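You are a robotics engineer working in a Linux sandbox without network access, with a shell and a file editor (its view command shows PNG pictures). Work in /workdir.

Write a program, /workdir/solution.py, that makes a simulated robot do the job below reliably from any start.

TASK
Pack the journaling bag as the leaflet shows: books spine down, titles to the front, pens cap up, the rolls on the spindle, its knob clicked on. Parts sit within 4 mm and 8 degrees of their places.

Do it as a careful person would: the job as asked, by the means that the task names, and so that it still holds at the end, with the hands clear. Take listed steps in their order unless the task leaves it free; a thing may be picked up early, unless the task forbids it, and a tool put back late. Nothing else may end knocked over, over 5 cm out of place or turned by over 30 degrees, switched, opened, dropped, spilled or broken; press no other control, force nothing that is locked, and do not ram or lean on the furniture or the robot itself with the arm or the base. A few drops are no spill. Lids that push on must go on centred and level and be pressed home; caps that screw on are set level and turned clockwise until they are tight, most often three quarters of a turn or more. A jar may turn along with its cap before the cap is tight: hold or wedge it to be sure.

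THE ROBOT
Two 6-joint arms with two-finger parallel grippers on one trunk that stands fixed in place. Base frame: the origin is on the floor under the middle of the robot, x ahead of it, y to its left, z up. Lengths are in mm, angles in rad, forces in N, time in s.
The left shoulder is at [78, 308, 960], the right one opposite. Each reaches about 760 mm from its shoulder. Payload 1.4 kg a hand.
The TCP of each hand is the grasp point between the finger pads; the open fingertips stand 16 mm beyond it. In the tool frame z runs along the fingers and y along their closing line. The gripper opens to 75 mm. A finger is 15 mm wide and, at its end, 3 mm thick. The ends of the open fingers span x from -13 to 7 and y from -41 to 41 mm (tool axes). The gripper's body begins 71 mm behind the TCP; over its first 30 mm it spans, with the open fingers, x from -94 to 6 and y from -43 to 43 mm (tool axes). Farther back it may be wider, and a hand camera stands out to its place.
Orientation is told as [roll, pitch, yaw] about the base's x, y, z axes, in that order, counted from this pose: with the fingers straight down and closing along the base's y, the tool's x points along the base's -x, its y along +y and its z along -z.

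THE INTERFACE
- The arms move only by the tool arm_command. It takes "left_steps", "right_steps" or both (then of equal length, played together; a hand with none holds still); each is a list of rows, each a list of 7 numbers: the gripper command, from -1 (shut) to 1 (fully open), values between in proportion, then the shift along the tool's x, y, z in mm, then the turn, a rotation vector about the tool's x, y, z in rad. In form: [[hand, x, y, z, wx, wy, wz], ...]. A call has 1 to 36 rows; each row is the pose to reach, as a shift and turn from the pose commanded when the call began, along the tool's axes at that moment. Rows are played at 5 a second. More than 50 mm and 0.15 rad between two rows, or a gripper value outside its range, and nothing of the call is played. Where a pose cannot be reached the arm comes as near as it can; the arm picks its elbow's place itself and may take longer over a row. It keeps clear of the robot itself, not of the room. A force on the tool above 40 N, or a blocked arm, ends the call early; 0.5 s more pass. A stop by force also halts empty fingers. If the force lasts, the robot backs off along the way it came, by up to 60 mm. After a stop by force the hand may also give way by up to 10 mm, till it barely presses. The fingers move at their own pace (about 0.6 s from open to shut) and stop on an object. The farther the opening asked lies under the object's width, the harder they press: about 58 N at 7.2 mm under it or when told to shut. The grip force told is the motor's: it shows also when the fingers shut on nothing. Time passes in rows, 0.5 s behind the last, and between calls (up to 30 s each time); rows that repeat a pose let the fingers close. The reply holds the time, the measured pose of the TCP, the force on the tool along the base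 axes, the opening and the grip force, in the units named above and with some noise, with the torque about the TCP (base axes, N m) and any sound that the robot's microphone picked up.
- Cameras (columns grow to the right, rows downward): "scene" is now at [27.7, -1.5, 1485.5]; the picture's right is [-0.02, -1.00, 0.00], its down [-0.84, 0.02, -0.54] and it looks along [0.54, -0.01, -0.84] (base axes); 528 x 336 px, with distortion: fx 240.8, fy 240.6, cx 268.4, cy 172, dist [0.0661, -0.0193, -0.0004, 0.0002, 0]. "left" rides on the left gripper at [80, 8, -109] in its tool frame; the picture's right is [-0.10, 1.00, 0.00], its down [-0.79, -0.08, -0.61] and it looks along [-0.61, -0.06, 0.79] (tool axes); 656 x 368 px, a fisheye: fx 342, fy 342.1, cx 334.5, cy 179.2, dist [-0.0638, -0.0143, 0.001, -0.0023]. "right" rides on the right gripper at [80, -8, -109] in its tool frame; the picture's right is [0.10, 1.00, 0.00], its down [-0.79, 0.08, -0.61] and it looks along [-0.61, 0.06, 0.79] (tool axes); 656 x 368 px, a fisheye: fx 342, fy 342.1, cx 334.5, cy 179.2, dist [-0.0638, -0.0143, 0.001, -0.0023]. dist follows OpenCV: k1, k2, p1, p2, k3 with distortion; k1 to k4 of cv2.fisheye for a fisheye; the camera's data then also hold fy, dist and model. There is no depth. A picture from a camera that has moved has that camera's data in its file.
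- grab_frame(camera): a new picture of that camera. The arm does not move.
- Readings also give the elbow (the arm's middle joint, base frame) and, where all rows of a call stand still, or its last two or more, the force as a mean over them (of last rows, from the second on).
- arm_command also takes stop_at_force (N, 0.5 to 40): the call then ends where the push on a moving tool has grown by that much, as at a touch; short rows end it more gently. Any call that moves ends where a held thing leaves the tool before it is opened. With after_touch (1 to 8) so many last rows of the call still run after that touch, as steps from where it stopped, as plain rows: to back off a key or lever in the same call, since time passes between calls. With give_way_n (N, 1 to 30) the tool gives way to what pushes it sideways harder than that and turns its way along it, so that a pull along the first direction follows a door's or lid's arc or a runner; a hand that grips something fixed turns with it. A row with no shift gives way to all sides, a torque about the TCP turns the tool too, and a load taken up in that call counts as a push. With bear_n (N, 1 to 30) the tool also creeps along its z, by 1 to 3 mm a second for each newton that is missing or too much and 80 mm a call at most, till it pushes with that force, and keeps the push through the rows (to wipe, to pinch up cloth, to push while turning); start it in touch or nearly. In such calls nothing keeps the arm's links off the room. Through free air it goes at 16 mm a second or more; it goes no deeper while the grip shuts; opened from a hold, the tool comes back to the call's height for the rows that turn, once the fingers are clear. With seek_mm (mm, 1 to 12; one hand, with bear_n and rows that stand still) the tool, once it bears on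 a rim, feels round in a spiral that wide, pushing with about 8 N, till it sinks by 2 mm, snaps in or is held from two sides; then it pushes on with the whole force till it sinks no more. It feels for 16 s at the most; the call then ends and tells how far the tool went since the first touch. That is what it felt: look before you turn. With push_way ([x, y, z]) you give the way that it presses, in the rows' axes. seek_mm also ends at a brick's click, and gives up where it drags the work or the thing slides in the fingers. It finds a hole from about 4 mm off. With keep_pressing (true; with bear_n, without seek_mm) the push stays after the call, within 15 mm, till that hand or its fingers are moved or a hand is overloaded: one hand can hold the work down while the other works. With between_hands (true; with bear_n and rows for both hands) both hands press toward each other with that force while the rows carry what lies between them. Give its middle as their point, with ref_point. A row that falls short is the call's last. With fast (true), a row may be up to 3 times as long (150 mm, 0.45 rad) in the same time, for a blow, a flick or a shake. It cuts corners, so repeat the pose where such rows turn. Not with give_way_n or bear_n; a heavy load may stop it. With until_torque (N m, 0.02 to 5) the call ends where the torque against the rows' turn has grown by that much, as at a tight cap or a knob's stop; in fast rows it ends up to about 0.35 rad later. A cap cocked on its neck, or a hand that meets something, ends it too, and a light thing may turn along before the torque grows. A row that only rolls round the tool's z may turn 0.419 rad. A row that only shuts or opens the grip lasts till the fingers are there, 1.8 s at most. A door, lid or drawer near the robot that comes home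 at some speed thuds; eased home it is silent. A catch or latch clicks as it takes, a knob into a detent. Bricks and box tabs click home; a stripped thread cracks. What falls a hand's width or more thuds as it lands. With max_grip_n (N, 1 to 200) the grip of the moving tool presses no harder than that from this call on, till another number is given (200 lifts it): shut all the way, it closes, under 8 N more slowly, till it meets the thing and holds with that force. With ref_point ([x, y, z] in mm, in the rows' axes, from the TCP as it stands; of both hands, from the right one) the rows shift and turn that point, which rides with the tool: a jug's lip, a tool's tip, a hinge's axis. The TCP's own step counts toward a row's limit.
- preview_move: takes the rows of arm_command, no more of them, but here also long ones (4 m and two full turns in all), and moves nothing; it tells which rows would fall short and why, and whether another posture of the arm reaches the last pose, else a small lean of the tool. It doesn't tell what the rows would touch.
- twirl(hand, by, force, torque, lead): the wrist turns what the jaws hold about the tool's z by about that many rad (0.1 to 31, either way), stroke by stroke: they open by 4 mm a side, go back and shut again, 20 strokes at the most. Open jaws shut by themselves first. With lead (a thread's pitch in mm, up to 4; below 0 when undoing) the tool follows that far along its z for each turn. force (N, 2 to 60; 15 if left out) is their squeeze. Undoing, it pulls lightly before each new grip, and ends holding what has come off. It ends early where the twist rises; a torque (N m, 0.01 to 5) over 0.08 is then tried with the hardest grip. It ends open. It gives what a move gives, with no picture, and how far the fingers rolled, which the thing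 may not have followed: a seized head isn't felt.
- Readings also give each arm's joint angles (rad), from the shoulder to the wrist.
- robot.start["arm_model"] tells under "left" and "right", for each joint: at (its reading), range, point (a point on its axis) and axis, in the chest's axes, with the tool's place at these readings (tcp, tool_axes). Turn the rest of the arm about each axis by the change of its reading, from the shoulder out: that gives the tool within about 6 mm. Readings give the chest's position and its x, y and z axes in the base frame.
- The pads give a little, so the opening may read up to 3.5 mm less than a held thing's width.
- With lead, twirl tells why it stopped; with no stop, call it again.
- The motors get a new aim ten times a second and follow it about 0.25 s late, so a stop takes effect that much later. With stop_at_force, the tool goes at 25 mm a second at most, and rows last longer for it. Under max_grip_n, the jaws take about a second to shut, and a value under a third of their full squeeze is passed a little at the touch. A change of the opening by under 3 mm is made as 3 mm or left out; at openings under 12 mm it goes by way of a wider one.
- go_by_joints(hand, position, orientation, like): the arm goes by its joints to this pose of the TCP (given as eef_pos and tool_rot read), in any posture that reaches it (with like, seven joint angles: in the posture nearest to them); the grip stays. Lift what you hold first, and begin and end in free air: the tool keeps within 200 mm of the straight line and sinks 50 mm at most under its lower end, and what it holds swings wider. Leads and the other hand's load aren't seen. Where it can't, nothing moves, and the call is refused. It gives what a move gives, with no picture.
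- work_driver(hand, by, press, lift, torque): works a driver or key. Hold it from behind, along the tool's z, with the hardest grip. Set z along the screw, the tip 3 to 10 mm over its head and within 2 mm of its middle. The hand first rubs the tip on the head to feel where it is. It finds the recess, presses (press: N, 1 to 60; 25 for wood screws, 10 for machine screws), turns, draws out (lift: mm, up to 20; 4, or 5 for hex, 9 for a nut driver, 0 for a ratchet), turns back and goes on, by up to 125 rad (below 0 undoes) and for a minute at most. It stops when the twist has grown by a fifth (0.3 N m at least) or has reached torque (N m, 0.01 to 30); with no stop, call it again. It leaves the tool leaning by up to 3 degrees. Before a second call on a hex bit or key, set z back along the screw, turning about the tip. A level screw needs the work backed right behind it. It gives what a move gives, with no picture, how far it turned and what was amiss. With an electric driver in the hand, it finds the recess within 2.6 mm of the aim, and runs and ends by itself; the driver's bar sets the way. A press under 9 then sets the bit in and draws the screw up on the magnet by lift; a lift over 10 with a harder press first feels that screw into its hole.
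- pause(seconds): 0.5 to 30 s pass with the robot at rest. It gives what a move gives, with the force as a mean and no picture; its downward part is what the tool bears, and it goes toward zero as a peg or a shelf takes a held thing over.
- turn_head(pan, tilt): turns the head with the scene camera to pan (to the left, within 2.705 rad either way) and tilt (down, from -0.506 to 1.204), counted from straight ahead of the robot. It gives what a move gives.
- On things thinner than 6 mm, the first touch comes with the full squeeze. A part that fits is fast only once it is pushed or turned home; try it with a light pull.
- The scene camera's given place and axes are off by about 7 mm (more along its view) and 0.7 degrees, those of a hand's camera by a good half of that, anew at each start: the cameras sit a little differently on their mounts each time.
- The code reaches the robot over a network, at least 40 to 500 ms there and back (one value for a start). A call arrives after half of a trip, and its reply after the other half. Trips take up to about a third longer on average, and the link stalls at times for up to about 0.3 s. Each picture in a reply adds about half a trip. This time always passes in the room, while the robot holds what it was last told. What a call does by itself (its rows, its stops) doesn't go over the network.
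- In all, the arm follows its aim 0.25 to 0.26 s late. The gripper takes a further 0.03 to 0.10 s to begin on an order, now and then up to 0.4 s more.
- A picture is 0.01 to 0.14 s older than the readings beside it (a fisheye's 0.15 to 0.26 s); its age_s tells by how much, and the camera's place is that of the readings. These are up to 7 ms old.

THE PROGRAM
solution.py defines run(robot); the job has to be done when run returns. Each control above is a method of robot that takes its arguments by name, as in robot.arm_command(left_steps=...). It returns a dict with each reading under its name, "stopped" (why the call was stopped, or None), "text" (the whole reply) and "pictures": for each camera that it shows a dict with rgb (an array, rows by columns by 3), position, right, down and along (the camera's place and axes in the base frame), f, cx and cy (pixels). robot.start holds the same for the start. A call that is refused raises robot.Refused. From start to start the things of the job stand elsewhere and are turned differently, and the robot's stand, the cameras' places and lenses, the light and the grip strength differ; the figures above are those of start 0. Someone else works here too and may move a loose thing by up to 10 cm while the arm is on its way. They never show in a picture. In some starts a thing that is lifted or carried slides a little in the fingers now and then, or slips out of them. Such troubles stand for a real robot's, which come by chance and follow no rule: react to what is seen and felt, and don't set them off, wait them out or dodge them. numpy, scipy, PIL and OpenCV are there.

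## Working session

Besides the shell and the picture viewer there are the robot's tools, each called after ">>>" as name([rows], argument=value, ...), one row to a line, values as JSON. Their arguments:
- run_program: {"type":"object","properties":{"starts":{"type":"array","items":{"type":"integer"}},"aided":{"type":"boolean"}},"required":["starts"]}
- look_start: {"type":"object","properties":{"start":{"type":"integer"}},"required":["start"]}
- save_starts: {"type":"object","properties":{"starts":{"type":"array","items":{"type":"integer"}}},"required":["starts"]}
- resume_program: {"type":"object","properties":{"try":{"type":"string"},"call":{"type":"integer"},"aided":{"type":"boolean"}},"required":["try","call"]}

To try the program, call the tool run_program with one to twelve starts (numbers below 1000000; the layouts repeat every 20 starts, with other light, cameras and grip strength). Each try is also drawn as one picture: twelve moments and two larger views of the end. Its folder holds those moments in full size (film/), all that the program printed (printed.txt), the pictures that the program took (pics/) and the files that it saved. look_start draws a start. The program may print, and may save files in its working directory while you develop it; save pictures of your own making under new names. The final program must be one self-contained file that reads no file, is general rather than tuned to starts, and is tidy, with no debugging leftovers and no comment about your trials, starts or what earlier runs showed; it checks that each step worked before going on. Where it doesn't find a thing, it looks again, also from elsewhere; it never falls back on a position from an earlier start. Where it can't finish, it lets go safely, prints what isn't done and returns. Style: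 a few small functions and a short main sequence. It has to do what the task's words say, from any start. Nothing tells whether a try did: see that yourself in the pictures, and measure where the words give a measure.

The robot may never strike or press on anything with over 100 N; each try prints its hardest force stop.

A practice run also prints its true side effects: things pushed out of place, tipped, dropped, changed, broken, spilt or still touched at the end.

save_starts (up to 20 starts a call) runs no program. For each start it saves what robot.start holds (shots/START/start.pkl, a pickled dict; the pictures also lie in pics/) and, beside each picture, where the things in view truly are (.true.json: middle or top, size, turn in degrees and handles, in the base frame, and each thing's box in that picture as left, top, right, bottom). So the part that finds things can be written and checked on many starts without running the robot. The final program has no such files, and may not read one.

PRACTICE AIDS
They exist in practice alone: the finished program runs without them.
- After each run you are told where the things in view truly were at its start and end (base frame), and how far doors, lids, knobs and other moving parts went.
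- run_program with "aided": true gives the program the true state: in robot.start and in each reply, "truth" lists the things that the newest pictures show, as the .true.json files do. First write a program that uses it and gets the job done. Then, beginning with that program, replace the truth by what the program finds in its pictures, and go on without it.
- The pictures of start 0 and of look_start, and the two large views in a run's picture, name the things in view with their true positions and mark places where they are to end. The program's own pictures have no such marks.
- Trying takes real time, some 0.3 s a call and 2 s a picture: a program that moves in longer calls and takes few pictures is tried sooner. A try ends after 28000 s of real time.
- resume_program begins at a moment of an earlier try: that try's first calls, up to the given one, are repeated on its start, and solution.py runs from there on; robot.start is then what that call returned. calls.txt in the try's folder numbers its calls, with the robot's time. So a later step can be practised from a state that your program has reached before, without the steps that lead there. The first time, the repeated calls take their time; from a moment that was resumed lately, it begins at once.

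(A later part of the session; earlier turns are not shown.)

```bash
cd /workdir && awk -F'[][]' '$2>=244 && $2<=298' runs/024_start99/notes.txt | cut -c1-170 | head -70; awk -F'[][]' '$2>=360 && $2<=400' runs/024_start99/notes.txt | cut -c1-190
```

```text
[245] PACKED knob [ 0. -0.  0.] [0. 0.]
[245] ===== eraser
[245] PLAN eraser right 2.1 w20 [ 0.  -2.1 58.7] [ 0.   0.3 -1. ] bag [-99.8 -53.8]
[248]   look r bag:0.48/1050/1.4 rack:0.51/266/0.6 block:0.57/1191/0.8 eraser:0.65/224/0.8 leafle:0.47>0.54/490/3.7 correc:0.49/240/0.2
[250]   look r bag:0.34/782/0.4 rack:0.54/206/0.5 block:0.54/1174/0.7 eraser:0.64/264/0.2 leafle:0.50/427/0.1 correc:0.36>0.49/189/1.5
[253]   look r bag:0.47/1006/0.7 rack:0.56/262/0.3 block:0.58/1069/0.6 eraser:0.44>0.60/284/7.6 leafle:0.46>0.50/477/3.6 correc:0.56/250/0.2 peg st:0.43>0.46/91/1.2
[253] taken 20.2 [ 6.5  0.2  0.   0.9 -2.1 -0.2]
[253] insertion cost 1.5 gap 5
[255]   look r bag:0.50/2204/2.5 rack:0.58/966/1.6 eraser:0.35>0.56/266/5.9
[257]   look r bag:0.47/2392/2.9 rack:0.52/1131/1.5 eraser:0.48/214/1.2
[257]    hover [-2.1 -2.1] [7.9 8. ] xyz [-1.1 -2.   9.6] deg [-7.5  7.3  0.3] F [1.4 2.1 0.6]
[258]    push [-2.1 -2.1 -2.   1.   0.   0.  -3. ] xyz [ 3.8 -4.  -6.1] deg [-8.5  6.7 -0.1] F [-1.2 -1.1  3. ]
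[259]    push [ 0.   0.  -2.   1.   1.9  1.9 -3. ] xyz [ 7.5  0.  -6.5] deg [-8.2  6.4 -0.2] F [-0.8  1.9  4.6]
[260]    push [ 0.  0. -9.  0.  0.  0. -4.] xyz [ 8.3  2.6 -7.1] deg [-0.5 -1.  -0.4] F [0.5 0.6 6.7]
[260] ENTER eraser False
[261]    slide 12 [ 1.  -0.6 12.7] [1.3 0.7 0.7]
[263]   look r bag:0.52/1891/0.6 rack:0.57/1032/0.6 eraser:0.52/189/3.1
[263]    hover [-2.1  2.1] [ 7.9 -8. ] xyz [-3.2  1.4  8.7] deg [8.2 8.  0.1] F [0.6 1.4 0.9]
[264]    push [-2.1  2.1 -2.   1.   0.   0.  -3. ] xyz [-0.4 -1.1 -5.3] deg [7.6 7.3 0.5] F [1.4 3.1 4.7]
[265]    push [ 0.   0.  -2.   1.   1.9 -1.9 -3. ] xyz [ 2.6 -3.5 -6. ] deg [7.3 7.1 0.8] F [0.5 1.7 3.5]
[266]    push [ 0.  0. -9.  0.  0.  0. -4.] xyz [ 2.  -3.6 -7.6] deg [ 0.1 -0.7  0.2] F [-1.1 -0.9  6.1]
[266] ENTER eraser False
[267]    slide 12 [ 1.7 -1.  14.9] [-2.7 -1.9 -0.9]
[269]   look r bag:0.51/2412/1.2 rack:0.51/1117/0.4 eraser:0.46/219/2.2
[269]    hover [-2.1 -2.1] [7.9 8. ] xyz [-1.3 -0.9  8.4] deg [-8.3  7.6  0.1] F [ 2.9  3.1 -0.1]
[270]    push [-2.1 -2.1 -2.   1.   0.   0.  -3. ] xyz [ 4.3 -3.8 -6.7] deg [-8.6  6.9 -0.4] F [0.8 2.7 5.7]
[271]    push [ 0.   0.  -2.   1.   1.9  1.9 -3. ] xyz [ 7.8 -1.4 -7.6] deg [-8.4  6.2  0.1] F [-2.2  0.7  2.1]
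[272]    push [ 0.  0. -9.  0.  0.  0. -4.] xyz [ 9.6  2.6 -7.9] deg [-0.5 -1.5 -0.6] F [-0.1 -2.6  7. ]
[272] ENTER eraser False
[273]    slide 12 [ 2.  -2.  15.1] [-2.2 -2.2 -1. ]
[275]   look r bag:0.52/1923/0.7 rack:0.59/1013/0.7 eraser:0.52/187/2.8
[275]    hover [-2.1  2.1] [ 7.9 -8. ] xyz [-3.3  2.9  9.3] deg [ 8.8  8.2 -0. ] F [ 1.4  2.  -0.3]
[276]    push [-2.1  2.1 -2.   1.   0.   0.  -3. ] xyz [ 1.6 -1.5 -5.5] deg [7.5 7.  0.5] F [-0.3  0.6  4.4]
[277]    push [ 0.   0.  -2.   1.   1.9 -1.9 -3. ] xyz [ 3.8 -3.3 -6.2] deg [7.3 6.9 0.7] F [2.9 2.8 5. ]
[278]    push [ 0.  0. -9.  0.  0.  0. -4.] xyz [ 3.  -3.2 -7.8] deg [-0.  -0.8  0.2] F [0.1 2.2 7.2]
[278] ENTER eraser False
[279]    slide 12 [ 0.2  0.2 14.8] [-1.6 -1.7 -0.5]
[281]   look r bag:0.48/2404/1.1 rack:0.51/1128/0.4 eraser:0.47/226/2.2
[281]    hover [-2.1 -2.1] [7.9 8. ] xyz [-0.5 -2.   8.6] deg [-8.8  7.5  0. ] F [1.9 3.1 0.3]
[282]    push [-2.1 -2.1 -2.   1.   0.   0.  -3. ] xyz [ 2.5 -1.8 -7.6] deg [-8.5  7.  -0.1] F [-1.4 -1.1  1.6]
[283]    push [ 0.   0.  -2.   1.   1.9  1.9 -3. ] xyz [ 2.9  0.  -8. ] deg [-8.   7.   0.1] F [1.2 3.8 4. ]
[284]    push [ 0.  0. -9.  0.  0.  0. -4.] xyz [ 2.6  0.9 -8.2] deg [-0.6 -0.3 -0.3] F [ 0.5 -0.8  6.6]
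[284] ENTER eraser False
[285]    slide 12 [ 1.7 -0.4  9.1] [ 0.1  1.3 -0.1]
[287]   look r bag:0.51/1904/0.3 rack:0.57/1018/0.5 eraser:0.53/186/2.8
[287]    hover [-2.1  2.1] [ 7.9 -8. ] xyz [-3.8  3.2  9.6] deg [ 9.  8. -0.] F [ 2.2  2.8 -0.1]
[288]    push [-2.1  2.1 -2.   1.   0.   0.  -3. ] xyz [ 1.2 -1.1 -5.5] deg [7.7 7.2 0.5] F [ 0.6 -0.5  3.3]
[289]    push [ 0.   0.  -2.   1.   1.9 -1.9 -3. ] xyz [ 3.7 -3.1 -6.1] deg [7.5 7.  0.8] F [2.6 1.8 5.5]
[290]    push [ 0.  0. -9.  0.  0.  0. -4.] xyz [ 3.6 -3.2 -7.5] deg [ 0.1 -1.1  0.7] F [0.9 1.9 7. ]
[290] ENTER eraser False
[291]    slide 12 [ 0.9 -0.2 13.6] [-1.4 -1.9 -0.2]
[291] MISHAP the eraser does not go in
[292]    slide 80 [-4.3 -7.2 79.3] [-4.  -4.6 -1.5]
[298]   look l bag:0.52/1700/2.3 block:0.57/224/0.9 correc:0.45/184/1.6
[298] insertion cost 2.0 gap 10
[361]   look r bag:0.55/1188/0.6 rack:0.60/115/0.4 block:0.60/1008/0.4 eraser:0.60/262/1.5 leafle:0.42>0.55/508/3.8 correc:0.53/233/0.2 ink pa:0.31>0.49/82/1.3
[361]    hover [ 2.1 -2.1] [-7.9  8. ] xyz [ 1.4 -2.1 10.3] deg [-8.2 -7.7  0.2] F [-1.  -1.3 -0.5]
[362]    push [ 2.1 -2.1 -2.   1.   0.   0.  -3. ] xyz [ 0.9 -3.4 -5.9] deg [-8.1 -7.6 -0. ] F [0.8 0.4 0.1]
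[363]    push [ 0.   0.  -2.   1.  -1.9  1.9 -3. ] xyz [-21.7  27.1  -3.6] deg [-3.3 -4.1 -0.5] F [-0.7 -0.4 -0.2]
[364]    push [ 0.  0. -9.  0.  0.  0. -4.] xyz [-1.4  1.1 -7.6] deg [0.4 0.1 0.3] F [-1.3  0.  10.7]
[364] ENTER eraser False
[365]    slide 12 [ 1.5 -0.6 14.4] [ 0.1  0.7 -0.9]
[367]   look r bag:0.45/915/1.2 rack:0.54/372/0.1 block:0.56/1055/1.2 eraser:0.65/259/0.4 leafle:0.47>0.57/470/3.9 correc:0.57/240/0.2 peg st:0.42/99/0.1
[367]    hover [-2.1  2.1] [ 7.9 -8. ] xyz [-2.4  5.5 12.8] deg [8.8 8.  0.1] F [0.4 1.4 0. ]
[368]    push [-2.1  2.1 -2.   1.   0.   0.  -3. ] xyz [-0.6 -0.2 -5.1] deg [ 7.5  7.5 -0.2] F [ 0.6 -0.4  4.8]
[369]    push [ 0.   0.  -2.   1.   1.9 -1.9 -3. ] xyz [  3.5 -12.2  -8.8] deg [5.5 7.1 0.4] F [1.3 1.8 5. ]
[370]    push [ 0.  0. -9.  0.  0.  0. -4.] xyz [  3.2 -11.6  -9.7] deg [-2.4 -0.4 -0.1] F [-2.3 -0.2 10.7]
[370] ENTER eraser True
[371]    slide -23 [  1.   -0.9 -13.3] [-1.8 -2.6 18.1]
[372]    slide -30 [ 15.4   0.4 -20.3] [ 0.6 -2.6 12. ]
[372] SINK eraser True xyz [ -0.3  19.1 -19.4] deg [ 3.3 -0.6 -0.2] F [ 0.6 -2.6 12. ]
[375]   look r bag:0.49/1030/0.7 rack:0.53/288/0.2 block:0.51/1150/0.4 eraser:0.35>0.40/217/5.1 leafle:0.56/493/0.3 correc:0.54/240/0.1
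[375] PLAN eraser right 2.2 w20 [-0.  -2.1 58.7] [ 0.   0.3 -1. ] bag [-99.8 -53.8]
[377]   look r bag:0.41>0.48/1132/1.5 rack:0.52/274/0.6 block:0.57/1079/0.4 eraser:0.38>0.41/219/3.7 leafle:0.55/486/0.3 correc:0.56/245/0.2
[379]   look r bag:0.37/765/0.7 rack:0.63/165/0.4 block:0.53/1154/0.3 eraser:0.30>0.42/229/8.8 leafle:0.43/439/1.5 correc:0.43/167/0.6
[382]   look r bag:0.33/730/5.8 rack:0.57/168/0.2 block:0.50/1197/0.7 eraser:0.40>0.48/226/1.5 leafle:0.44/418/1.4 correc:0.43/150/1.2
[385]   look r bag:0.48/1025/0.1 rack:0.57/272/0.1 block:0.57/1064/0.3 eraser:0.17>0.19/264/2.3 leafle:0.53/484/0.2 correc:0.55/245/0.2 peg st:0.44/104/0.2
[385] taken 19.8 [ 2.   0.   1.4  0.  -0.8 -0. ]
[385] insertion cost 0.4 gap 0
[387]   look r bag:0.51/2144/1.1 rack:0.58/976/0.9 eraser:0.12>0.21/241/11.2
[389]   look r bag:0.52/2400/0.7 rack:0.54/1062/0.3 eraser:0.16>0.25/248/22.8
[389]    hover [-2.1 -2.1] [8. 8.] xyz [-5.8  1.4 14.4] deg [-6.9  8.6  0.3] F [1.  2.  1.8]
[390]    push [-2.1 -2.1 -2.   1.   0.   0.  -3. ] xyz [-5.9 -1.7 -7. ] deg [-8.   8.6  0.2] F [0.5 1.  3.1]
[391]    push [ 0.   0.  -2.   1.   1.9  1.9 -3. ] xyz [ 28.5   0.6 -23.1] deg [-8.5  2.1 -0.5] F [-2.2 -0.4  1.2]
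[392]    push [ 0.  0. -9.  0.  0.  0. -4.] xyz [ 13.8  -2.7 -29.1] deg [-1.5 -3.1 -0.5] F [1.7 2.1 3.7]
[392] ENTER eraser True
[393]    slide -27 [ -3.8  -8.6 -28.6] [2.6 2.  0.2]
[393] SINK eraser True xyz [ 11.3  -3.1 -28.6] deg [-1.1 -2.  -0.4] F [2.6 2.  0.2]
[396]   look r bag:0.47/2407/1.5 rack:0.53/1170/0.3 eraser:0.21>0.24/195/6.8
[396] MISHAP the eraser is not where it was
[397]    slide 80 [-0.3 -0.8 81.8] [1.4 3.  1.3]
[400]   look r bag:0.42>0.45/805/0.5 rack:0.50/1092/0.5 eraser:0.13>0.16/116/8.2
```

```bash
cd /workdir/dev && export OMP_NUM_THREADS=1 OPENBLAS_NUM_THREADS=1 && cat show.py && rm -f ../v/a.png && python show.py 024 99 3 1 250 253 255 257 263 269 -c eraser 260 && ls -la ../v/a.png
```

```text
# show.py run start cols scale call.. [-n] [-c name width]: pictures of a logged run with the fitted outlines
from lib import *
SH={'leaflet':leaflet_shape(),'bag':bag_shape(),'rack':rack_shape(),'block':block_shape()}|part_shapes()
def load(run,start):
    d=f'/workdir/runs/{int(run):03d}_start{start}'; D=pickle.load(open(d+'/log.pkl','rb')); D['dir']=d; return D
def picture(D,call):
    (cam,p),=D['log'][call-1][2]['pictures'].items(); p=dict(p)
    files=sorted([f for f in glob.glob(D['dir']+'/pics/*.png') if '/000_' not in f],key=lambda f:int(f.split('/')[-1].split('_')[0]))
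    f=files[sum(e is not None and e[0]=='grab_frame' for e in D['log'][:call])-1+(D['log'][0] is None)]; assert cam in f.split('/')[-1]
    p['rgb']=cv2.imread(f)[...,::-1].copy(); return p
def shot(D,call): return [s for s in D['shots'] if s['call']==call][-1]
def view_of(D,call):
    s=shot(D,call); return View(picture(D,call),s['camera'],[(gripper_shape(a,round(w,1)),p) for a,w,p in s['arms']]),{n:(SH[n],p) for n,p in s['poses'].items()}
def outlines(D,call,names=None):
    v,sc=view_of(D,call)
    return v,[Outline(v,*sc[n],[x for k,x in sc.items() if k!=n],2000) for n in names or shot(D,call)['fits'] if n in sc]
def draw(D,c,scale,bare=False,crop=None,gain=1.3):
    try: v,o=outlines(D,c)
    except IndexError: p=picture(D,c); v,o=View(p,given_pose(p),[]),[]
    if crop:
        n=[k for k in SH if k.startswith(crop[0])][0]; at=v.project(apply(inverse(v.pose)@shot(D,c)['poses'][n],[SH[n].centre]))[0]
        im=np.ascontiguousarray(overlay(v,[] if bare else o,scale,(at,crop[1]),gain))
    else:
        im=overlay(v,[] if bare else o,max(scale,1),gain=gain); im=cv2.resize(np.ascontiguousarray(im),(int(656*scale),int(368*scale)),interpolation=cv2.INTER_AREA)
    cv2.putText(im,str(c),(4,16),0,.55,(0,255,255),1); return im
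if __name__=='__main__':
    a=sys.argv[1:]; crop=None
    if '-c' in a: i=a.index('-c'); crop=(a[i+1],int(a[i+2])); a=a[:i]+a[i+3:]
    bare='-n' in a; a=[x for x in a if x!='-n']; D=load(a[0],a[1])
    tile([draw(D,c,float(a[3]),bare,crop) for c in list(map(int,a[4:])) or [s['call'] for s in D['shots']]],int(a[2]))
-rw-r--r-- 1 agent agent 629179 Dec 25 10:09 ../v/a.png
```

View /workdir/v/a.png

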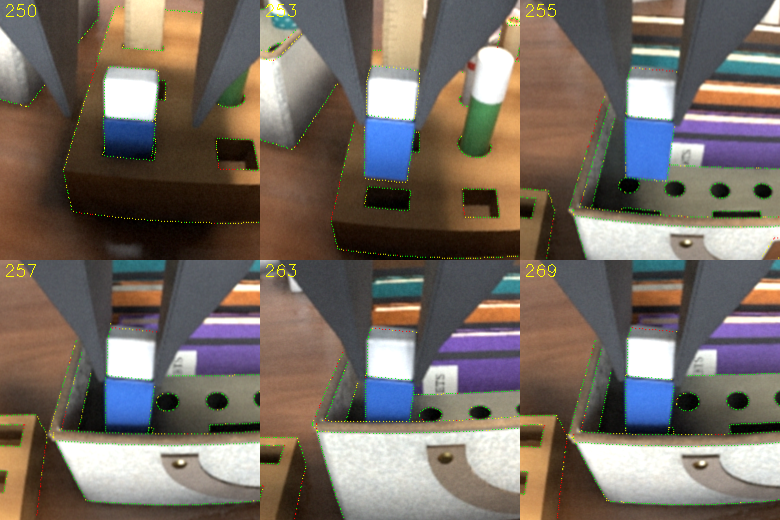

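```bash
cd /workdir && for d in runs/02[1234]_start*; do awk -v d=${d#runs/} '/===== eraser/{on=1} /===== correction/{on=0} on&&/PLAN/{p=$4" "$6; t=1} on&&/taken/&&t{tk=$0; sub(/.*taken/,"",tk); t=0; f=1; mv=""} on&&f&&/look/{match($0,/eraser:[^ ]*/); mv=mv" "substr($0,RSTART+7,RLENGTH-7)} on&&f&&/push/{x=$0; sub(/.*xyz/,"",x); sub(/deg.*/,"",x); if(!z)z=x} on&&f&&/ENTER/{print d,p,tk,mv,z,$NF; f=0; z=""}' $d/notes.txt; done
```

```text
022_start70 right w22  19.9 [ 1.9 -0.  -0.1 -0.2  0.8  0.1]  0.52/312/1.8 0.54/280/1.2  [  0.4  -0.5 -10.5]  True
022_start71 right w22  20.1 [ 2.4  0.1 -0.7 -0.1  0.9  0.1]  0.47/280/0.3 0.47/248/0.5  [-1.4 -3.1 -2.1]  True
022_start72 right w22  19.9 [ 1.7  0.   0.8  0.2 -0.8 -0. ]  0.57/318/2.3 0.56/273/2.9  [ 1.4 -0.1 -9.9]  True
022_start73 right w22  20.0 [ 1.2 -0.1  0.   0.1  0.2 -0.1]  0.48/315/1.5 0.47/278/3.6  [ 1.2 -0.5 -8.9]  True
022_start74 right w22  19.9 [ 3.1 -0.2  0.9  0.1  0.3 -0. ]  0.27>0.51/320/3.6 0.50>0.57/246/7.2  [ 1.3 -6.2 -2.3]  False
022_start75 left w22  20.0 [-0.7 -0.1 -0.3  0.3  1.  -0.2]  0.42/318/0.7 0.46/239/7.3  [-2.9 -3.1 -1.7]  True
022_start76 right w22  20.4 [ 3.  -0.2  1.6  0.2  0.6 -0.1]  0.43>0.57/288/4.8 0.58/246/3.2  [-2.2 -2.5 -3.3]  True
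022_start77 right w20  20.0 [ 3.8  0.2  0.9  1.  -1.9 -0.3]  0.58/245/5.0 0.49/199/0.9  [ 0.3 -1.5 -4.8]  True
022_start78 right w22  20.0 [ 2.7  0.2  1.3 -0.2  0.7  0.1]  0.53/327/1.3 0.51/303/2.6  [-2.4 -1.2 -2.3]  True
022_start79 right w20  19.9 [ 4.4 -0.2 -0.   0.1 -1.3  0. ]  0.53/266/6.1 0.41>0.44/222/2.3  [-0.2 -3.2 -4.2]  True
023_start80 right w22  20.0 [ 1.8 -0.1  0.8  0.2  0.3 -0. ]  0.50/335/2.3 0.49/288/1.6  [-1.8 -2.6 -2.1]  True
023_start81 right w22  20.1 [ 3.  -0.1  2.7  0.1  1.6 -0.1]  0.44>0.51/335/3.8 0.45>0.51/213/3.2  [-0.1 -1.5 -8.3]  True
023_start82 right w22  20.1 [ 2.8 -0.3  1.7  0.3  0.5 -0.1]  0.44>0.53/299/3.2 0.49/274/5.8  [-0.8 -2.8 -2.8]  True
023_start83 right w22  19.8 [ 1.5 -0.1 -0.5  0.1  0.5  0. ]  0.50/334/0.3 0.53/277/3.5  [  0.5  -0.3 -11.5]  True
023_start84 right w22  19.9 [ 2.9 -0.3  1.6  0.3  0.9 -0.1]  0.40>0.48/331/4.0 0.43>0.56/223/3.9  [ 0.4  2.  -3.3]  False
023_start85 right w22  20.5 [ 3.5  0.3  1.   0.8 -1.  -0.2]  0.46>0.49/308/4.1 0.54/256/4.0  [-1.9 -3.4 -3.2]  True
023_start86 right w22  20.0 [ 1.5  0.1  0.   0.   0.3 -0. ]  0.48/317/1.5 0.49/273/5.9  [-1.4 -2.1 -1.3]  True
023_start87 right w22  19.9 [-0.1 -0.   0.1  0.2  0.7 -0.1]  0.58/325/2.5 0.62/281/5.4  [ 3.1 -3.1 -1.3]  True
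023_start88 right w22  20.0 [ 1.8  0.   1.4  0.  -0.1  0. ]  0.52/316/2.4 0.46>0.52/288/4.8  [ 0.8 -0.8 -7. ]  True
023_start89 left w22  20.3 [ 4.3 -0.1  2.6 -0.9 -1.4  0.2]  0.55/342/2.3 0.48/285/4.1  [-1.7 -1.8 -2.4]  True
024_start90 right w22  20.0 [ 0.6 -0.   0.1 -0.1  0.5  0. ]  0.50/295/2.1 0.50/266/0.2  [-1.8 -1.2 -1.6]  True
024_start91 right w22  20.0 [ 0.9 -0.1  0.6  0.1  0.4 -0. ]  0.54/335/1.7 0.53>0.57/275/5.1  [ 1.3 -0.2 -8.1]  True
024_start92 right w22  19.9 [ 1.1  0.1  1.4  0.1  0.  -0. ]  0.54/327/1.8 0.55/286/1.3  [ 1.2 -0.7 -9.9]  True
024_start93 right w22  20.0 [ 0.4 -0.1  1.1  0.2 -0.  -0.1]  0.50/335/3.8 0.46/328/2.3  [-1.3 -2.  -2.8]  True
024_start94 right w22  19.9 [ 3.4 -0.   1.   0.2  1.  -0.1]  0.43>0.49/335/3.3 0.48>0.54/290/4.0  [-1.6 -1.5 -2.2]  True
024_start95 left w22  20.1 [ 0.3 -0.2 -0.2  0.3  1.7 -0.2]  0.44/323/0.7 0.34>0.37/237/5.1  [-0.8 -2.3 -2.4]  True
024_start96 right w22  20.0 [ 1.4 -0.1 -0.4  0.3 -0.1 -0.1]  0.53/327/3.1 0.54/269/2.6  [  0.8  -0.3 -12. ]  True
024_start97 right w20  19.6 [ 0.7  0.2 -1.1 -0.2 -0.3  0. ]  0.50/274/2.5 0.51/234/1.6  [-0.9 -1.5 -3.6]  True
024_start99 right w20  20.2 [ 6.5  0.2  0.   0.9 -2.1 -0.2]  0.35>0.56/266/5.9 0.48/214/1.2  [ 3.8 -4.  -6.1]  False
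024_start99 right w20  19.8 [ 2.   0.   1.4  0.  -0.8 -0. ]  0.12>0.21/241/11.2 0.16>0.25/248/22.8  [-5.9 -1.7 -7. ]  True
```

```bash
cd /workdir && cat src/p8_room.py
```

```text
# ---------------------------------------------------------------- finding and following the things

CARRIERS = ('bag', 'rack', 'block')
WORK_AREA = (180, 780, -650, 650)
GLANCES = ((0, 1.0), (-0.5, 0.9), (0.5, 0.9), (0, 1.15))        # the head's pan and tilt
HEAD_SPREAD = np.array([5, 5, 7, 0.01, 0.01, 0.01])
SURE = 0.3          # an outline counts as found when this share of it shows


def best_first(scored):
    return sorted(scored, key=lambda entry: -entry[0])


def leading(guesses, count, apart):
    """The best few of some scored poses, each some way apart from the better ones."""
    poses = []
    for _, pose in best_first(guesses):
        if len(poses) < count and all(np.linalg.norm(pose[:2, 3] - other[:2, 3]) >= apart for other in poses):
            poses.append(pose)
    return poses


class Room:
    """The robot and what it knows of the things before it."""

    def __init__(self, robot):
        self.robot, self.belief, self.clutter = robot, Belief(), Clutter()
        self.arms = [Arm(robot, self.belief, name) for name in ('left', 'right')]
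        self.arms[1].mate, self.arms[0].mate = self.arms
        self.neck = Node(self.belief, np.eye(4), np.zeros(6))
        self.head = Node(self.belief, np.eye(4), HEAD_SPREAD, self.neck)
        shapes = {'bag': bag_shape(), 'rack': rack_shape(), 'block': block_shape(), 'leaflet': leaflet_shape()} | part_shapes()
        self.things = {name: Thing(self.belief, name, shape) for name, shape in shapes.items()}
        self.carriers = [self.things[name] for name in CARRIERS]
        self.large = [self.things['leaflet'], *self.carriers]
        self.just_found = []
        for name, home in homes().items():
            self.stand(self.things[name], self.things[home.carrier], home.pose)

    def forget(self):
        """Give up all that has been learnt from the pictures."""
        self.clutter = Clutter()
        self.head.put(np.eye(4), HEAD_SPREAD, self.neck)
        for arm in self.arms:
            arm.forget()
        for thing in self.large:
            self.lose(thing)

    def stand(self, part, carrier, local):
        """Take a part to stand on the table, or on the bottom of its hole, where it can lean but little."""
        if carrier is None:
            part.put(local, sigmas(4, 0.3, 0.002, 0 if part.shape.round else 0.08))
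        else:
            tips = np.minimum(0.025, 0.3 / part.shape.high[1::-1])
            part.put(local, [0.7, 0.7, 0.3, *tips, 0 if part.shape.round else 0.01], carrier)

    def known(self, without=None):
        return [thing for thing in self.things.values() if thing is not without and thing.found
                and (thing.carrier not in self.carriers or thing.carrier.found)]

    def hands(self):
        return [(arm.shape, arm.pose) for arm in self.arms]

    def scene(self, without=None):
        return [(thing.shape, thing.pose) for thing in self.known(without)]

    def blocks(self, without=None):
        return [block for thing in self.known(without) if thing.carrier not in self.arms for block in blocks_of(thing)]

    def obstacles(self, without=None):
        """All there is to keep clear of; a thing that is lost gets a wide berth."""
        known, berth = self.known(), (100, 100, 0)
        lost = [Block(thing.pose, thing.shape.low - berth, thing.shape.high + berth) for thing in self.things.values() if thing not in known]
        return [TABLE, self.clutter, *TRUNK, *self.blocks(without), *lost]

    # Moving about

    def go(self, arm, goal):
        """Bring a tool to a pose, or as near above it as there is room, with the other arm out of the way."""
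        for other in self.arms:
            if other is not arm:
                self.park(other)
        arm.parked = False
        arm.follow(route(arm, goal, self.obstacles()))

    def park(self, arm):
        if not arm.parked:
            arm.follow(route(arm, shift(190, -510 * arm.side, 1050) @ spin(2, -arm.side) @ DOWN, self.obstacles()))
            arm.parked = True

    # Following what has been found

    def fit(self, view, camera, thing, extra=np.zeros(6)):
        view.pose, view.hands = camera.pose, self.hands()
        spread = self.belief.spread_of(thing.slope_from(camera)) + covariance(extra)
        return fit_outline(view, thing.shape, thing.pose, spread, self.scene(thing), strict=thing in self.carriers)

    def doubt(self, thing):
        """How far a thing may have been nudged, or have slid in the fingers."""
        if thing.carrier in self.arms:
            along = np.r_[thing.local[:3, 2] * (6, 0, 6), 0, 0, 0]
            return adjoint(inverse(shift(z=-PAD) @ thing.local)) @ np.c_[np.diag([1.5, 0.2, 1.5, 0.003, 0.1, 0.003]), along]
        if thing.carrier is None:
            return sigmas(5, 0, 0, 0 if thing.shape.round else 10 / thing.shape.radius ** 1.1)
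        return sigmas(1, 4, 0.03, 0)

    def track(self, view, camera, thing):
        """Bring a thing's pose up to date from a view, and note there whether it is shown or missed."""
        fit, held = self.fit(view, camera, thing), thing.carrier in self.arms
        if fit.length < 60:
            return
        if held or fit.quality < SURE + 0.17:
            other = self.fit(view, camera, thing, self.doubt(thing))
            needed = max(SURE + 0.05, (1.15 if held else 1.25) * fit.quality, fit.quality + 0.08)
            if other.quality > needed and other.length > min(2 * thing.shape.radius + 60, 300):
                thing.loosen(self.doubt(thing))
                fit = other
        as_expected = np.abs(fit.step * (1, 1, 1, 100, 100, 100)).max() < 3
        if fit.quality > SURE and not as_expected:
            self.belief.fuse(thing.slope_from(camera), fit.info, fit.pull, final=False)
            fit = self.fit(view, camera, thing)
        leniency = 0.5 if thing in self.just_found else 0.8 if thing.name in (*CARRIERS, 'knob') else 1
        if fit.quality > SURE * (leniency if as_expected else 1):
            self.belief.fuse(thing.slope_from(camera), fit.info, fit.pull)
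            view.shown.append(thing)
        elif fit.length > 3 * thing.shape.radius:
            view.missed.append(thing)

    def look(self, arm, *parts):
        """Take a picture with a hand's camera and follow in it the carriers, some parts and the loose things."""
        view = View(arm.photo(), arm.camera.pose, self.hands())
        known = self.known()
        for thing in dict.fromkeys([*self.carriers, *parts, *[thing for thing in known if thing.carrier is None]]):
            if thing in known:
                self.track(view, arm.camera, thing)
        return view

    def look_at(self, target, used=(), *parts, close=False):
        """Look at a point with the nearer of the hands that can, or with the empty one."""
        for arm in sorted(self.arms, key=lambda arm: np.linalg.norm(arm_base(arm.side)[:3, 3] - target) + 150 * arm.parked + 500 * bool(arm.held)):
            pose = vantage(arm, target, close, self.obstacles(), used)
            if pose is not None:
                self.go(arm, pose)
                return self.chart(self.look(arm, *parts))
        raise Mishap('there is no way to look there')

    def glance(self, pan, tilt):
        """Take a picture with the head's camera, with both arms out of the way."""
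        for arm in self.arms:
            self.park(arm)
        self.robot.turn_head(pan=pan, tilt=tilt)
        picture = self.robot.grab_frame(camera='scene')['pictures']['scene']
        self.neck.put(given_pose(picture), HEAD_SPREAD / 4)
        return View(picture, self.head.pose, self.hands())

    def chart(self, view):
        view.screen(self.scene())
        self.clutter.carve(view)
        self.clutter.update(self.blocks())
        return view

    # Finding things

    def find_large(self, things):
        """Find those of some large things that are missing, as the head sees them with what they hold. Returns the views."""
        views = []
        for glance in GLANCES:
            missing = [thing for thing in things if not thing.found]
            if missing:
                views.append(self.glance(*glance))
                for thing in missing:
                    self.find_with_load(views[-1], thing)
                self.chart(views[-1])
        return views

    def find_with_load(self, view, carrier):
        parts = [part for part in self.things.values() if part.found and part.carrier is carrier]
        shape = Shape(*carrier.shape.solids, *[solid.moved(part.local) for part in parts for solid in part.shape.solids])
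        view.screen(self.scene())
        headings, needed = (np.arange(-138, -41, 12), 0.5) if carrier.name == 'leaflet' else (np.arange(0, 360, 12), SURE)
        guesses = search(view, shape, WORK_AREA, spin(2, np.radians(headings)), 220, FAR)
        spread = covariance(sigmas(12, 7, 0.012, 0.1))
        fit, pose = max([(fit_outline(view, shape, pose, spread, self.scene()), pose) for pose in leading(guesses, 12, 0)],
                        key=lambda entry: entry[0].quality)
        if fit.quality > needed:
            pose = pose @ pose_of(fit.step)
            carrier.put(on_table(*pose[:2, 3], heading(pose)), sigmas(15, 0.3, 0.002, 0.05))
            self.track(view, self.head, carrier)

    def calibrate(self, arm):
        """Learn the errors of an arm and its camera from views of its fingers and of the carriers."""
        views = []
        for name in ('bag', 'bag', 'rack' if arm.side < 0 else 'block', 'bag'):
            pose = vantage(arm, self.things[name].pose[:3, 3] + (0, 0, 50), False, self.obstacles(), views)
            if pose is None:
                continue
            self.go(arm, pose)
            if not views:
                slope = -adjoint(arm.camera.local) @ arm.camera.slope_from(arm)
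                fit = fit_outline(View(arm.photo(), arm.camera.pose, []), arm.shape, arm.pose, self.belief.spread_of(slope), [])
                if fit.quality > SURE:
                    self.belief.fuse(slope, fit.info, fit.pull)
            views.append(self.chart(self.look(arm)))
        return views

    def sweep(self, spots, views, most):
        """Look over some spots of the table, each time where they have been seen least well. Adds to the views."""
        spots = spots[clearance(np.pad(spots, ((0, 0), (0, 1)))[:, None], self.blocks()) > 14]
        nearness = np.exp(-np.square(spots[:, None] - spots).sum(-1) / 70 ** 2)
        need = 1 - sum((view.sharpness(spots) for view in views), np.zeros(len(spots)))
        for _ in range(most if len(spots) else 0):
            urge = nearness @ np.maximum(need, 0) / nearness.sum(1).max()
            if urge.max() < 0.12:
                break
            views.append(self.look_at(spots[urge.argmax()], views[-3:]))
            need -= views[-1].sharpness(spots) + 0.5 * nearness[urge.argmax()]

    def surroundings(self, centres, reach, level=0.0):
        spots = grid(np.arange(*WORK_AREA[:2], 25.0), np.arange(*WORK_AREA[2:], 25.0), [TABLE_Z + level + 16])
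        offsets = (spots[:, None, :2] - np.array(centres)[:, :2]) / reach
        return spots[(np.linalg.norm(offsets, axis=-1) < 1).any(1)]

    def survey(self):
        """Find the carriers and get to know both arms while looking over the table. Returns the hands' views."""
        self.forget()
        before, views = self.find_large(self.large)[0], []
        if not all(carrier.found for carrier in self.carriers):
            raise Mishap('the bag, the rack or the block is not to be seen')
        spots = self.surroundings([carrier.pose[:3, 3] for carrier in self.carriers], (190, 290))
        for arm in self.arms:
            own = self.calibrate(arm)[1:]
            self.sweep(spots[(spots[:, 1] - self.carriers[0].pose[1, 3]) * arm.side < 0], own, 7)
            views += own
        after = self.glance(*GLANCES[0])
        for carrier in self.carriers:
            if sameness(before, after, apply(carrier.pose, carrier.shape.skin[::20])) < 0.9:
                raise Missed(carrier)
        return views

    def judge(self, part, views, pose):
        """Appraise a part near a pose. The knob is as brown as the table, so the run of its edges counts as well."""
        if part.name != 'knob':
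            return appraise(views, part.shape, pose, self.scene())
        traced, pose = retrace(views, lit_knob_shape(), pose)
        return (traced + appraise(views, lit_knob_shape(), pose, self.scene())[0]) / 2, pose

    def is_free(self, part, pose):
        """Whether a part could stand at a pose: on something, and not within anything."""
        below, middle = np.pad(apply(pose, [(0, 0, -8), part.shape.centre]), ((0, 0), (0, 1)))[:, None]
        return clearance(below, [TABLE, *self.blocks()]) < 0 and clearance(middle, self.blocks()) > 2

    def find_parts(self, parts, views, level=0.0):
        """Find parts that stand at a level above the table in some views: the large ones first, and of those alike the plainest."""
        guesses = {part: [] for part in parts}
        for view, part in itertools.product(views, parts):
            stances = shift(z=level) @ spin(2, np.arange(0, 2 * np.pi / places()[part.name].turns - 0.01, np.pi / 4))
            shape, cell, pattern = (lit_knob_shape(), 70, Trace) if part.name == 'knob' else (part.shape, 100, Patch)
            guesses[part] += search(view, shape, WORK_AREA, stances, cell, 520, pattern)
        for radius in sorted({part.shape.radius for part in parts}, reverse=True):
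            ranked = []
            for part in [part for part in parts if part.shape.radius == radius]:
                free = leading([guess for guess in guesses[part] if self.is_free(part, guess[1])], 12, 20)
                ranked += best_first([(*self.judge(part, views, pose), part) for pose in free])[:3]
            for score, pose, part in best_first(ranked):
                if not part.found and self.is_free(part, pose):
                    self.settle(part, score, pose, level)

    def settle(self, part, score, pose, level):
        """Take a part to stand where it has a good score; a middling one calls for closer looks."""
        views = []
        while 0.24 < score < 0.45 and len(views) < 2:
            views.append(self.look_at(apply(pose, [part.shape.centre])[0], views, close=True))
            seen, pose = self.judge(part, views[-1:], pose)
            score = (score + seen) / 2
        if score > 0.35:
            self.stand(part, None, shift(z=level) @ on_table(*pose[:2, 3], heading(pose)))
            self.clutter.update(self.blocks())

    def lose(self, thing):
        """Give up a thing's place; a part that has left the hand is first looked for where it stood."""
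        if thing.carrier in self.arms:
            thing.carrier, thing.local = thing.rest
        thing.found = False

    def stands_at(self, part, carrier, local):
        """Tells whether a closer look shows a part at a place in a carrier, or on the table."""
        before, views = (part.carrier, part.local), []
        for _ in range(3):
            self.stand(part, carrier, local)
            views.append(self.look_at(apply(part.pose, [part.shape.centre * (1, 1, 1.6)])[0], views, part, close=True))
            if part in views[-1].shown and carrier not in views[-1].missed:
                return True
        (part.carrier, part.local), part.found = before, False
        if sum(carrier in view.missed for view in views) > sum(carrier in view.shown for view in views):
            raise Missed(carrier)
        return False

    def find_again(self, part):
        """Find those of the carriers and a part that are missing."""
        self.just_found = []
        missing = [thing for thing in (*self.carriers, part) if not thing.found]
        for thing in missing:
            (self.find_part if thing is part else self.find_carrier)(thing)
        self.just_found = missing

    def find_carrier(self, carrier):
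        """Find a carrier with the head. If a hand doesn't see it there too, the arms are not known as well as was thought."""
        self.find_large([carrier])
        if not carrier.found or carrier not in self.look_at(carrier.pose[:3, 3] + (0, 0, 50)).shown:
            for arm in self.arms if carrier.found else ():
                self.belief.loosen(arm.slots, 0.2 * arm.SPREAD)
            raise Mishap(f'the {carrier.name} is not to be seen', carrier)

    def find_part(self, part):
        """Look for a part: first where it was last, then ever farther round."""
        if part.ever_found and self.stands_at(part, part.carrier, part.local):
            return
        place, last, views = places()[part.name], [part.pose[:3, 3]], []
        searches = [(last, 130, 0, 4), ([carrier.pose[:3, 3] for carrier in self.carriers], (230, 330), 0, 16)]
        if part.carrier is None and last[0][2] > TABLE_Z + RACK_Z / 2:
            searches.insert(0, (last, 110, RACK_Z, 3))
        for centres, reach, level, most in searches:
            self.sweep(self.surroundings(centres, reach, level), views, most)
            self.find_parts([part], views, level)
            if part.found or part.rest and self.stands_at(part, self.things[place.carrier], place.pose):
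                return
        raise Mishap(f'the {part.name} is not to be seen')
```

```bash
cd /workdir && cat src/p5_vision.py | sed -n 1,215p; cat dev/lib.py | head -50
```

```text
# ---------------------------------------------------------------- fitting outlines to pictures

TONE_AXES = np.array([[0.3, 1.8, 0.9], [0.5, -1.8, 0.9], [0.2, 0.0, -1.8]], np.float32)
MODEL_ERROR = np.diag(np.square([0.12, 0.12, 0.25, 0.002, 0.002, 0.001]))
RANDOM = np.random.default_rng(0)


def tone(rgb):
    """Brightness and two colour differences; their contrasts don't depend on exposure or colour cast."""
    return np.log(np.asarray(rgb, np.float32) + 12) @ TONE_AXES


def grid(*ticks):
    return np.stack(np.meshgrid(*ticks), -1).reshape(-1, len(ticks))


def lookup(image, pixels, method=cv2.INTER_LINEAR):
    pixels = pixels.astype(np.float32)
    rows = pixels.reshape(-1, pixels.shape[-2], 2)
    values = [cv2.remap(image, rows[i:i + 30000], None, method, borderMode=cv2.BORDER_REPLICATE)
              for i in range(0, len(rows), 30000)]
    return np.concatenate(values).reshape(pixels.shape[:-1] + image.shape[2:])


def given_pose(picture):
    pose = shift(*picture['position'])
    pose[:3, :3] = Rotation.from_matrix(np.c_[picture['right'], picture['down'], picture['along']]).as_matrix()
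    return pose


@functools.lru_cache(maxsize=5)
def grain_of(view):
    """Which way the edges run at each pixel, be they ever so faint: cosine and sine of twice their angle."""
    down, across = np.gradient(cv2.GaussianBlur(layers_of(view)[1][..., 0], (0, 0), 0.4))
    ways = cv2.GaussianBlur(np.dstack([down ** 2 - across ** 2, -2 * across * down, across ** 2 + down ** 2]), (0, 0), 0.8)
    return ways[..., :2] / (ways[..., 2:] + 0.012 ** 2)


@functools.lru_cache(maxsize=5)
def layers_of(view):
    """A view's colours and tones with the grain smoothed out, and its tones smoothed more."""
    rgb = cv2.GaussianBlur(np.asarray(view.picture['rgb'], np.float32), (0, 0), 0.6)
    return rgb, tone(rgb), cv2.GaussianBlur(tone(view.picture['rgb']), (0, 0), 1.1)


class View:
    """A picture with the pose it was taken from, and the shapes and poses of the hands in it."""
    COARSE = np.array([164, 92])        # the size of its depth map

    def __init__(self, picture, pose, hands):
        self.picture, self.pose, self.hands = picture, pose, hands
        self.lens, self.fisheye = np.array(picture['dist'], float), picture['model'] == 'fisheye'
        self.focal, self.middle = np.array([picture['f'], picture['fy']]), np.array([picture['cx'], picture['cy']])
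        self.size, self.depths = np.array(picture['rgb'].shape[1::-1]), None
        self.shown, self.missed = [], []        # the things that it bears out, and those that it doesn't

    def project(self, points):
        """The pixels of points given in the camera's axes."""
        across, k = np.linalg.norm(points[..., :2], axis=-1, keepdims=True) + 1e-9, self.lens
        angle = np.arctan2(across, points[..., 2:])
        if self.fisheye:
            radius = angle * np.polyval([k[3], k[2], k[1], k[0], 1], np.minimum(angle, 1.2) ** 2)
        else:
            radius = np.tan(np.minimum(angle, 1.2))
            radius = radius * np.polyval([k[4], k[1], k[0], 1], np.minimum(radius, 1.8) ** 2)
        return points[..., :2] / across * radius * self.focal + self.middle

    def rays(self, pixels):
        """The directions in the room that pixels look along."""
        angles = np.linspace(0, 1.05, 50)
        radii = (self.project(np.c_[np.sin(angles), 0 * angles, np.cos(angles)]) - self.middle)[:, 0] / self.focal[0]
        offsets = (pixels - self.middle) / self.focal
        angle = np.interp(np.linalg.norm(offsets, axis=1), radii, angles)[:, None]
        return np.c_[unit(offsets) * np.sin(angle), np.cos(angle)] @ self.pose[:3, :3].T

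    def screen(self, scene):
        """Work out how far the view reaches at and round each pixel before a hand or a shape of the scene is in the way."""
        pixels = (grid(*map(np.arange, self.COARSE)) + 0.5) * self.size / self.COARSE - 0.5
        depth, colour = cast(self.hands + scene, self.pose[:3, 3], self.rays(pixels))
        depth = np.where((colour == TABLE_COLOUR).all(1), FAR, depth) * self.shows(pixels, 2)
        self.depths = cv2.erode(depth.reshape(self.COARSE[::-1]).astype(np.float32), np.ones((3, 3)), borderValue=0)

    def depth_at(self, pixels):
        return lookup(self.depths, (pixels + 0.5) * np.float32(self.COARSE / self.size) - 0.5, cv2.INTER_NEAREST)

    def sharpness(self, points):
        """From 0 to 1: how well the view shows some points of the room."""
        points = apply(inverse(self.pose), points)
        distance, pixels = np.linalg.norm(points, axis=-1), self.project(points)
        return (self.depth_at(pixels) > distance - 10) * self.shows(pixels) * np.minimum(1, 330 / distance) ** 4

    def shows(self, pixels, border=3):
        inside = ((pixels > border) & (pixels < self.size - 1 - border)).all(-1)
        return inside & (np.linalg.norm((pixels - self.middle) / self.focal, axis=-1) < (0.93 if self.fisheye else 2))


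def dot(a, b):
    return np.einsum('...i,...i', a, b)


def agreement(inner, outer, own, expected):
    """From 0 to 1: how much the tones on both sides of an edge show the contrast expected there,
    or the thing's own tone against some other background, or at least some contrast."""
    seen, due = inner - outer, dot(expected, expected)
    power = dot(seen, seen)
    contrast = np.exp(-(power + due - 2 * dot(seen, expected)) / (0.15 + 0.9 * due))
    leeway = 1 / (np.float32([0.7, 0.1, 0.1]) + np.float32([0, 0.25, 0.25]) * dot(own[..., 1:], own[..., 1:])[..., None])
    colour = np.exp(-dot((inner - own) ** 2, leeway)) - np.exp(-dot((outer - own) ** 2, leeway))
    like = np.maximum(np.maximum(contrast, 0.8 * colour), 0.45 * power / (power + 0.05))
    return like * power / (power + 0.003 + 0.03 * np.minimum(due, 1))


class Outline:
    """The edges that a shape should show in a view, with the contrast expected across each."""

    def __init__(self, view, shape, pose, scene, most=500):
        self.view, self.seen_as = view, inverse(view.pose) @ pose
        eye = inverse(self.seen_as)[:3, 3]
        points, runs = np.swapaxes(shape.contours(eye), 0, 1)
        pixels = self.project(points)
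        along = self.project(points + runs) - pixels
        length = np.linalg.norm(along, axis=1) * view.shows(pixels)
        gap = max(2.5, length.sum() / most / 2)
        picked = np.diff(np.floor(np.cumsum(length) / gap), prepend=0) > 0
        points, runs, pixels, along = points[picked], runs[picked], pixels[picked], along[picked]
        normals = unit(along[:, ::-1] * (1, -1))
        aside = unit(np.cross(points - eye, runs))
        aside *= 1.5 / (((self.project(points + aside) - pixels) * normals).sum(1, keepdims=True) + 1e-9)
        sights = apply(pose, np.vstack([points, points + aside, points - aside])) - view.pose[:3, 3]
        depth, colour = cast([(shape, pose), *view.hands, *scene], view.pose[:3, 3], unit(sights))
        depth, tones = depth.reshape(3, -1), tone(colour).reshape(3, -1, 3)
        inward = np.where(depth[1] < depth[2], 1, -1).astype(np.float32)[:, None]
        own, expected = np.where(inward > 0, tones[1], tones[2]), (tones[1] - tones[2]) * inward
        distance, normals = np.linalg.norm(points - eye, axis=1), normals * inward
        strength = np.linalg.norm(expected, axis=1)
        kept = (depth[0] > distance - 1) & (depth.min(0) > distance - 40) & (strength > 0.08)
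        self.points, self.pixels, self.normals, self.expected = points[kept], pixels[kept], normals[kept], expected[kept]
        self.own, self.distance, self.weights = own[kept], distance[kept], np.tanh(strength[kept] / 0.4) * gap / 2.5
        self.length = self.weights.sum() * 2.5
        lens = np.stack([self.project(self.points + 0.1 * axis) - self.pixels for axis in np.eye(3)], -1) / 0.1
        self.slopes = np.concatenate([lens, -lens @ skew(self.points)], -1)     # pixels per step of the pose

    def project(self, points):
        return self.view.project(apply(self.seen_as, points))

    def moved(self, steps):
        return self.pixels.astype(np.float32) + np.tensordot(steps, self.slopes, (1, 2)).astype(np.float32)

    def rate(self, steps):
        """How well the picture bears out each edge after each of some steps of the pose."""
        pixels, aside = self.moved(steps), 1.7 * self.normals.astype(np.float32)
        _, _, soft = layers_of(self.view)
        return agreement(lookup(soft, pixels + aside), lookup(soft, pixels - aside), self.own, self.expected)

    def match(self, step, reach):
        """How far the picture's edges lie from the outline after a step, and how like it they are."""
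        along = np.arange(-reach - 1.5, reach + 1.6, 0.5)
        strips = self.moved(step[None])[0, :, None] + self.normals[:, None] * along[:, None]
        rgb, tones = [lookup(layer, strips) for layer in layers_of(self.view)[:2]]
        like = agreement(tones[:, 6:], tones[:, :-6], self.own[:, None], self.expected[:, None])
        rise = np.linalg.norm(rgb[:, 2:] - rgb[:, :-2], axis=-1)
        before, peak, after = rise[:, 1:-3], rise[:, 2:-2], rise[:, 3:-1]
        like = like * ((peak >= before) & (peak > after))
        best = np.arange(len(like)), (like * np.sqrt(peak) * np.exp(-(along[3:-3] / reach) ** 2)).argmax(1)
        fraction = (before - after)[best] / np.minimum((before + after - 2 * peak)[best], -1e-6)
        return along[3:-3][best[1]] + 0.25 * np.clip(fraction, -1, 1), like[best]


def align(view, shape, pose, spread, scene):
    """The step of the pose, within its covariance, after which the outline fits best."""
    values, vectors = np.linalg.eigh(spread)
    root, best = vectors * np.sqrt(np.maximum(values, 0)), np.zeros(6)
    for scale in (1.4, 0.5, 0.2, 0.08):
        outline = Outline(view, shape, pose @ pose_of(root @ best), scene, most=200)
        if len(outline.weights) < 8:
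            break
        effect = np.einsum('nij,ni->nj', outline.slopes, outline.normals) @ root * scale
        pixels = np.linalg.svd(effect, compute_uv=False) / np.sqrt(len(effect))
        if pixels[0] < 0.6:
            break
        tries = RANDOM.normal(size=(int(min(60 * np.prod(1 + pixels), 6000)), 6)) * scale
        tries[0] = 0
        fit = outline.rate(tries @ root.T) @ outline.weights / outline.weights.sum()
        best = best + tries[(fit - 0.003 * np.square(best + tries).sum(1)).argmax()]
    return root @ best


@dataclass
class Fit:
    """An outline's fit: the step to the pose seen, what the picture tells of that step, the share
    of the outline that was found (if strict, in the direction where it is least), and its length in pixels."""
    step: np.ndarray
    info: np.ndarray
    pull: np.ndarray
    quality: float
    length: float


def fit_outline(view, shape, pose, spread, scene, strict=False):
    start = align(view, shape, pose, spread, scene)
    outline = Outline(view, shape, pose @ pose_of(start), scene)
    if len(outline.weights) < 8:
        return Fit(start, np.zeros((6, 6)), np.zeros(6), 0.0, 0.0)
    effect, step = np.einsum('nij,ni->nj', outline.slopes, outline.normals), np.zeros(6)
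    for reach in (3.0, 2.0, 1.5, 1.5):
        offsets, like = outline.match(step, reach)
        offsets = offsets + effect @ step
        for _ in range(3):
            miss = offsets - effect @ step
            weights = like / (1 + (miss / (0.3 * reach)) ** 2) / 0.6 ** 2
            info = effect.T * weights @ effect
            pull = effect.T * weights @ offsets + info @ start
            step = spread @ np.linalg.solve(np.eye(6) + info @ spread, pull) - start
import glob,pickle,json,time,sys
exec(compile(''.join(open(f).read() for f in sorted(glob.glob('/workdir/src/p[0-9]*.py'))),'/workdir/dev/all.py','exec'))
open('/workdir/dev/all.py','w').write(''.join(open(f).read() for f in sorted(glob.glob('/workdir/src/p[0-9]*.py'))))
np.set_printoptions(suppress=True,linewidth=170,precision=2)
def truth(s):
    T=[]
    for f in glob.glob(f'/workdir/shots/{s}/pics/*.true.json'):
        L=json.load(open(f))['things']
        if len(L)>len(T): T=L
    return T
def overlay(view,outs,s=2,crop=None,gain=1):
    im=cv2.resize(np.clip(view.picture['rgb'][...,::-1]*float(gain),0,255).astype(np.uint8),None,fx=s,fy=s,interpolation=cv2.INTER_CUBIC)
    k=im.shape[1]/view.size[0]
    for o in outs:
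        if len(o.pixels)==0: continue
        d,l=o.match(np.zeros(6),2.)
        for p,a,b in zip(o.pixels,d,l):
            c=(0,255,0) if b>.3 and abs(a)<.7 else (0,255,255) if b>.3 else (0,0,255)
            cv2.circle(im,tuple(((p+.5)*k-.5).round().astype(int)),0 if s<2 else 1,c,-1)
    if crop is not None:
        (x,y),w=crop; im=cv2.getRectSubPix(im,(int(w*s),int(w*s)),(float(x*s),float(y*s)))
    return im[::-1,::-1] if view.fisheye else im
def tile(ims,cols,f='a'):
    ims=list(ims)
    while len(ims)%cols: ims.append(ims[0]*0)
    cv2.imwrite(f'/workdir/v/{f}.png',np.vstack([np.hstack(ims[i:i+cols]) for i in range(0,len(ims),cols)]))
```

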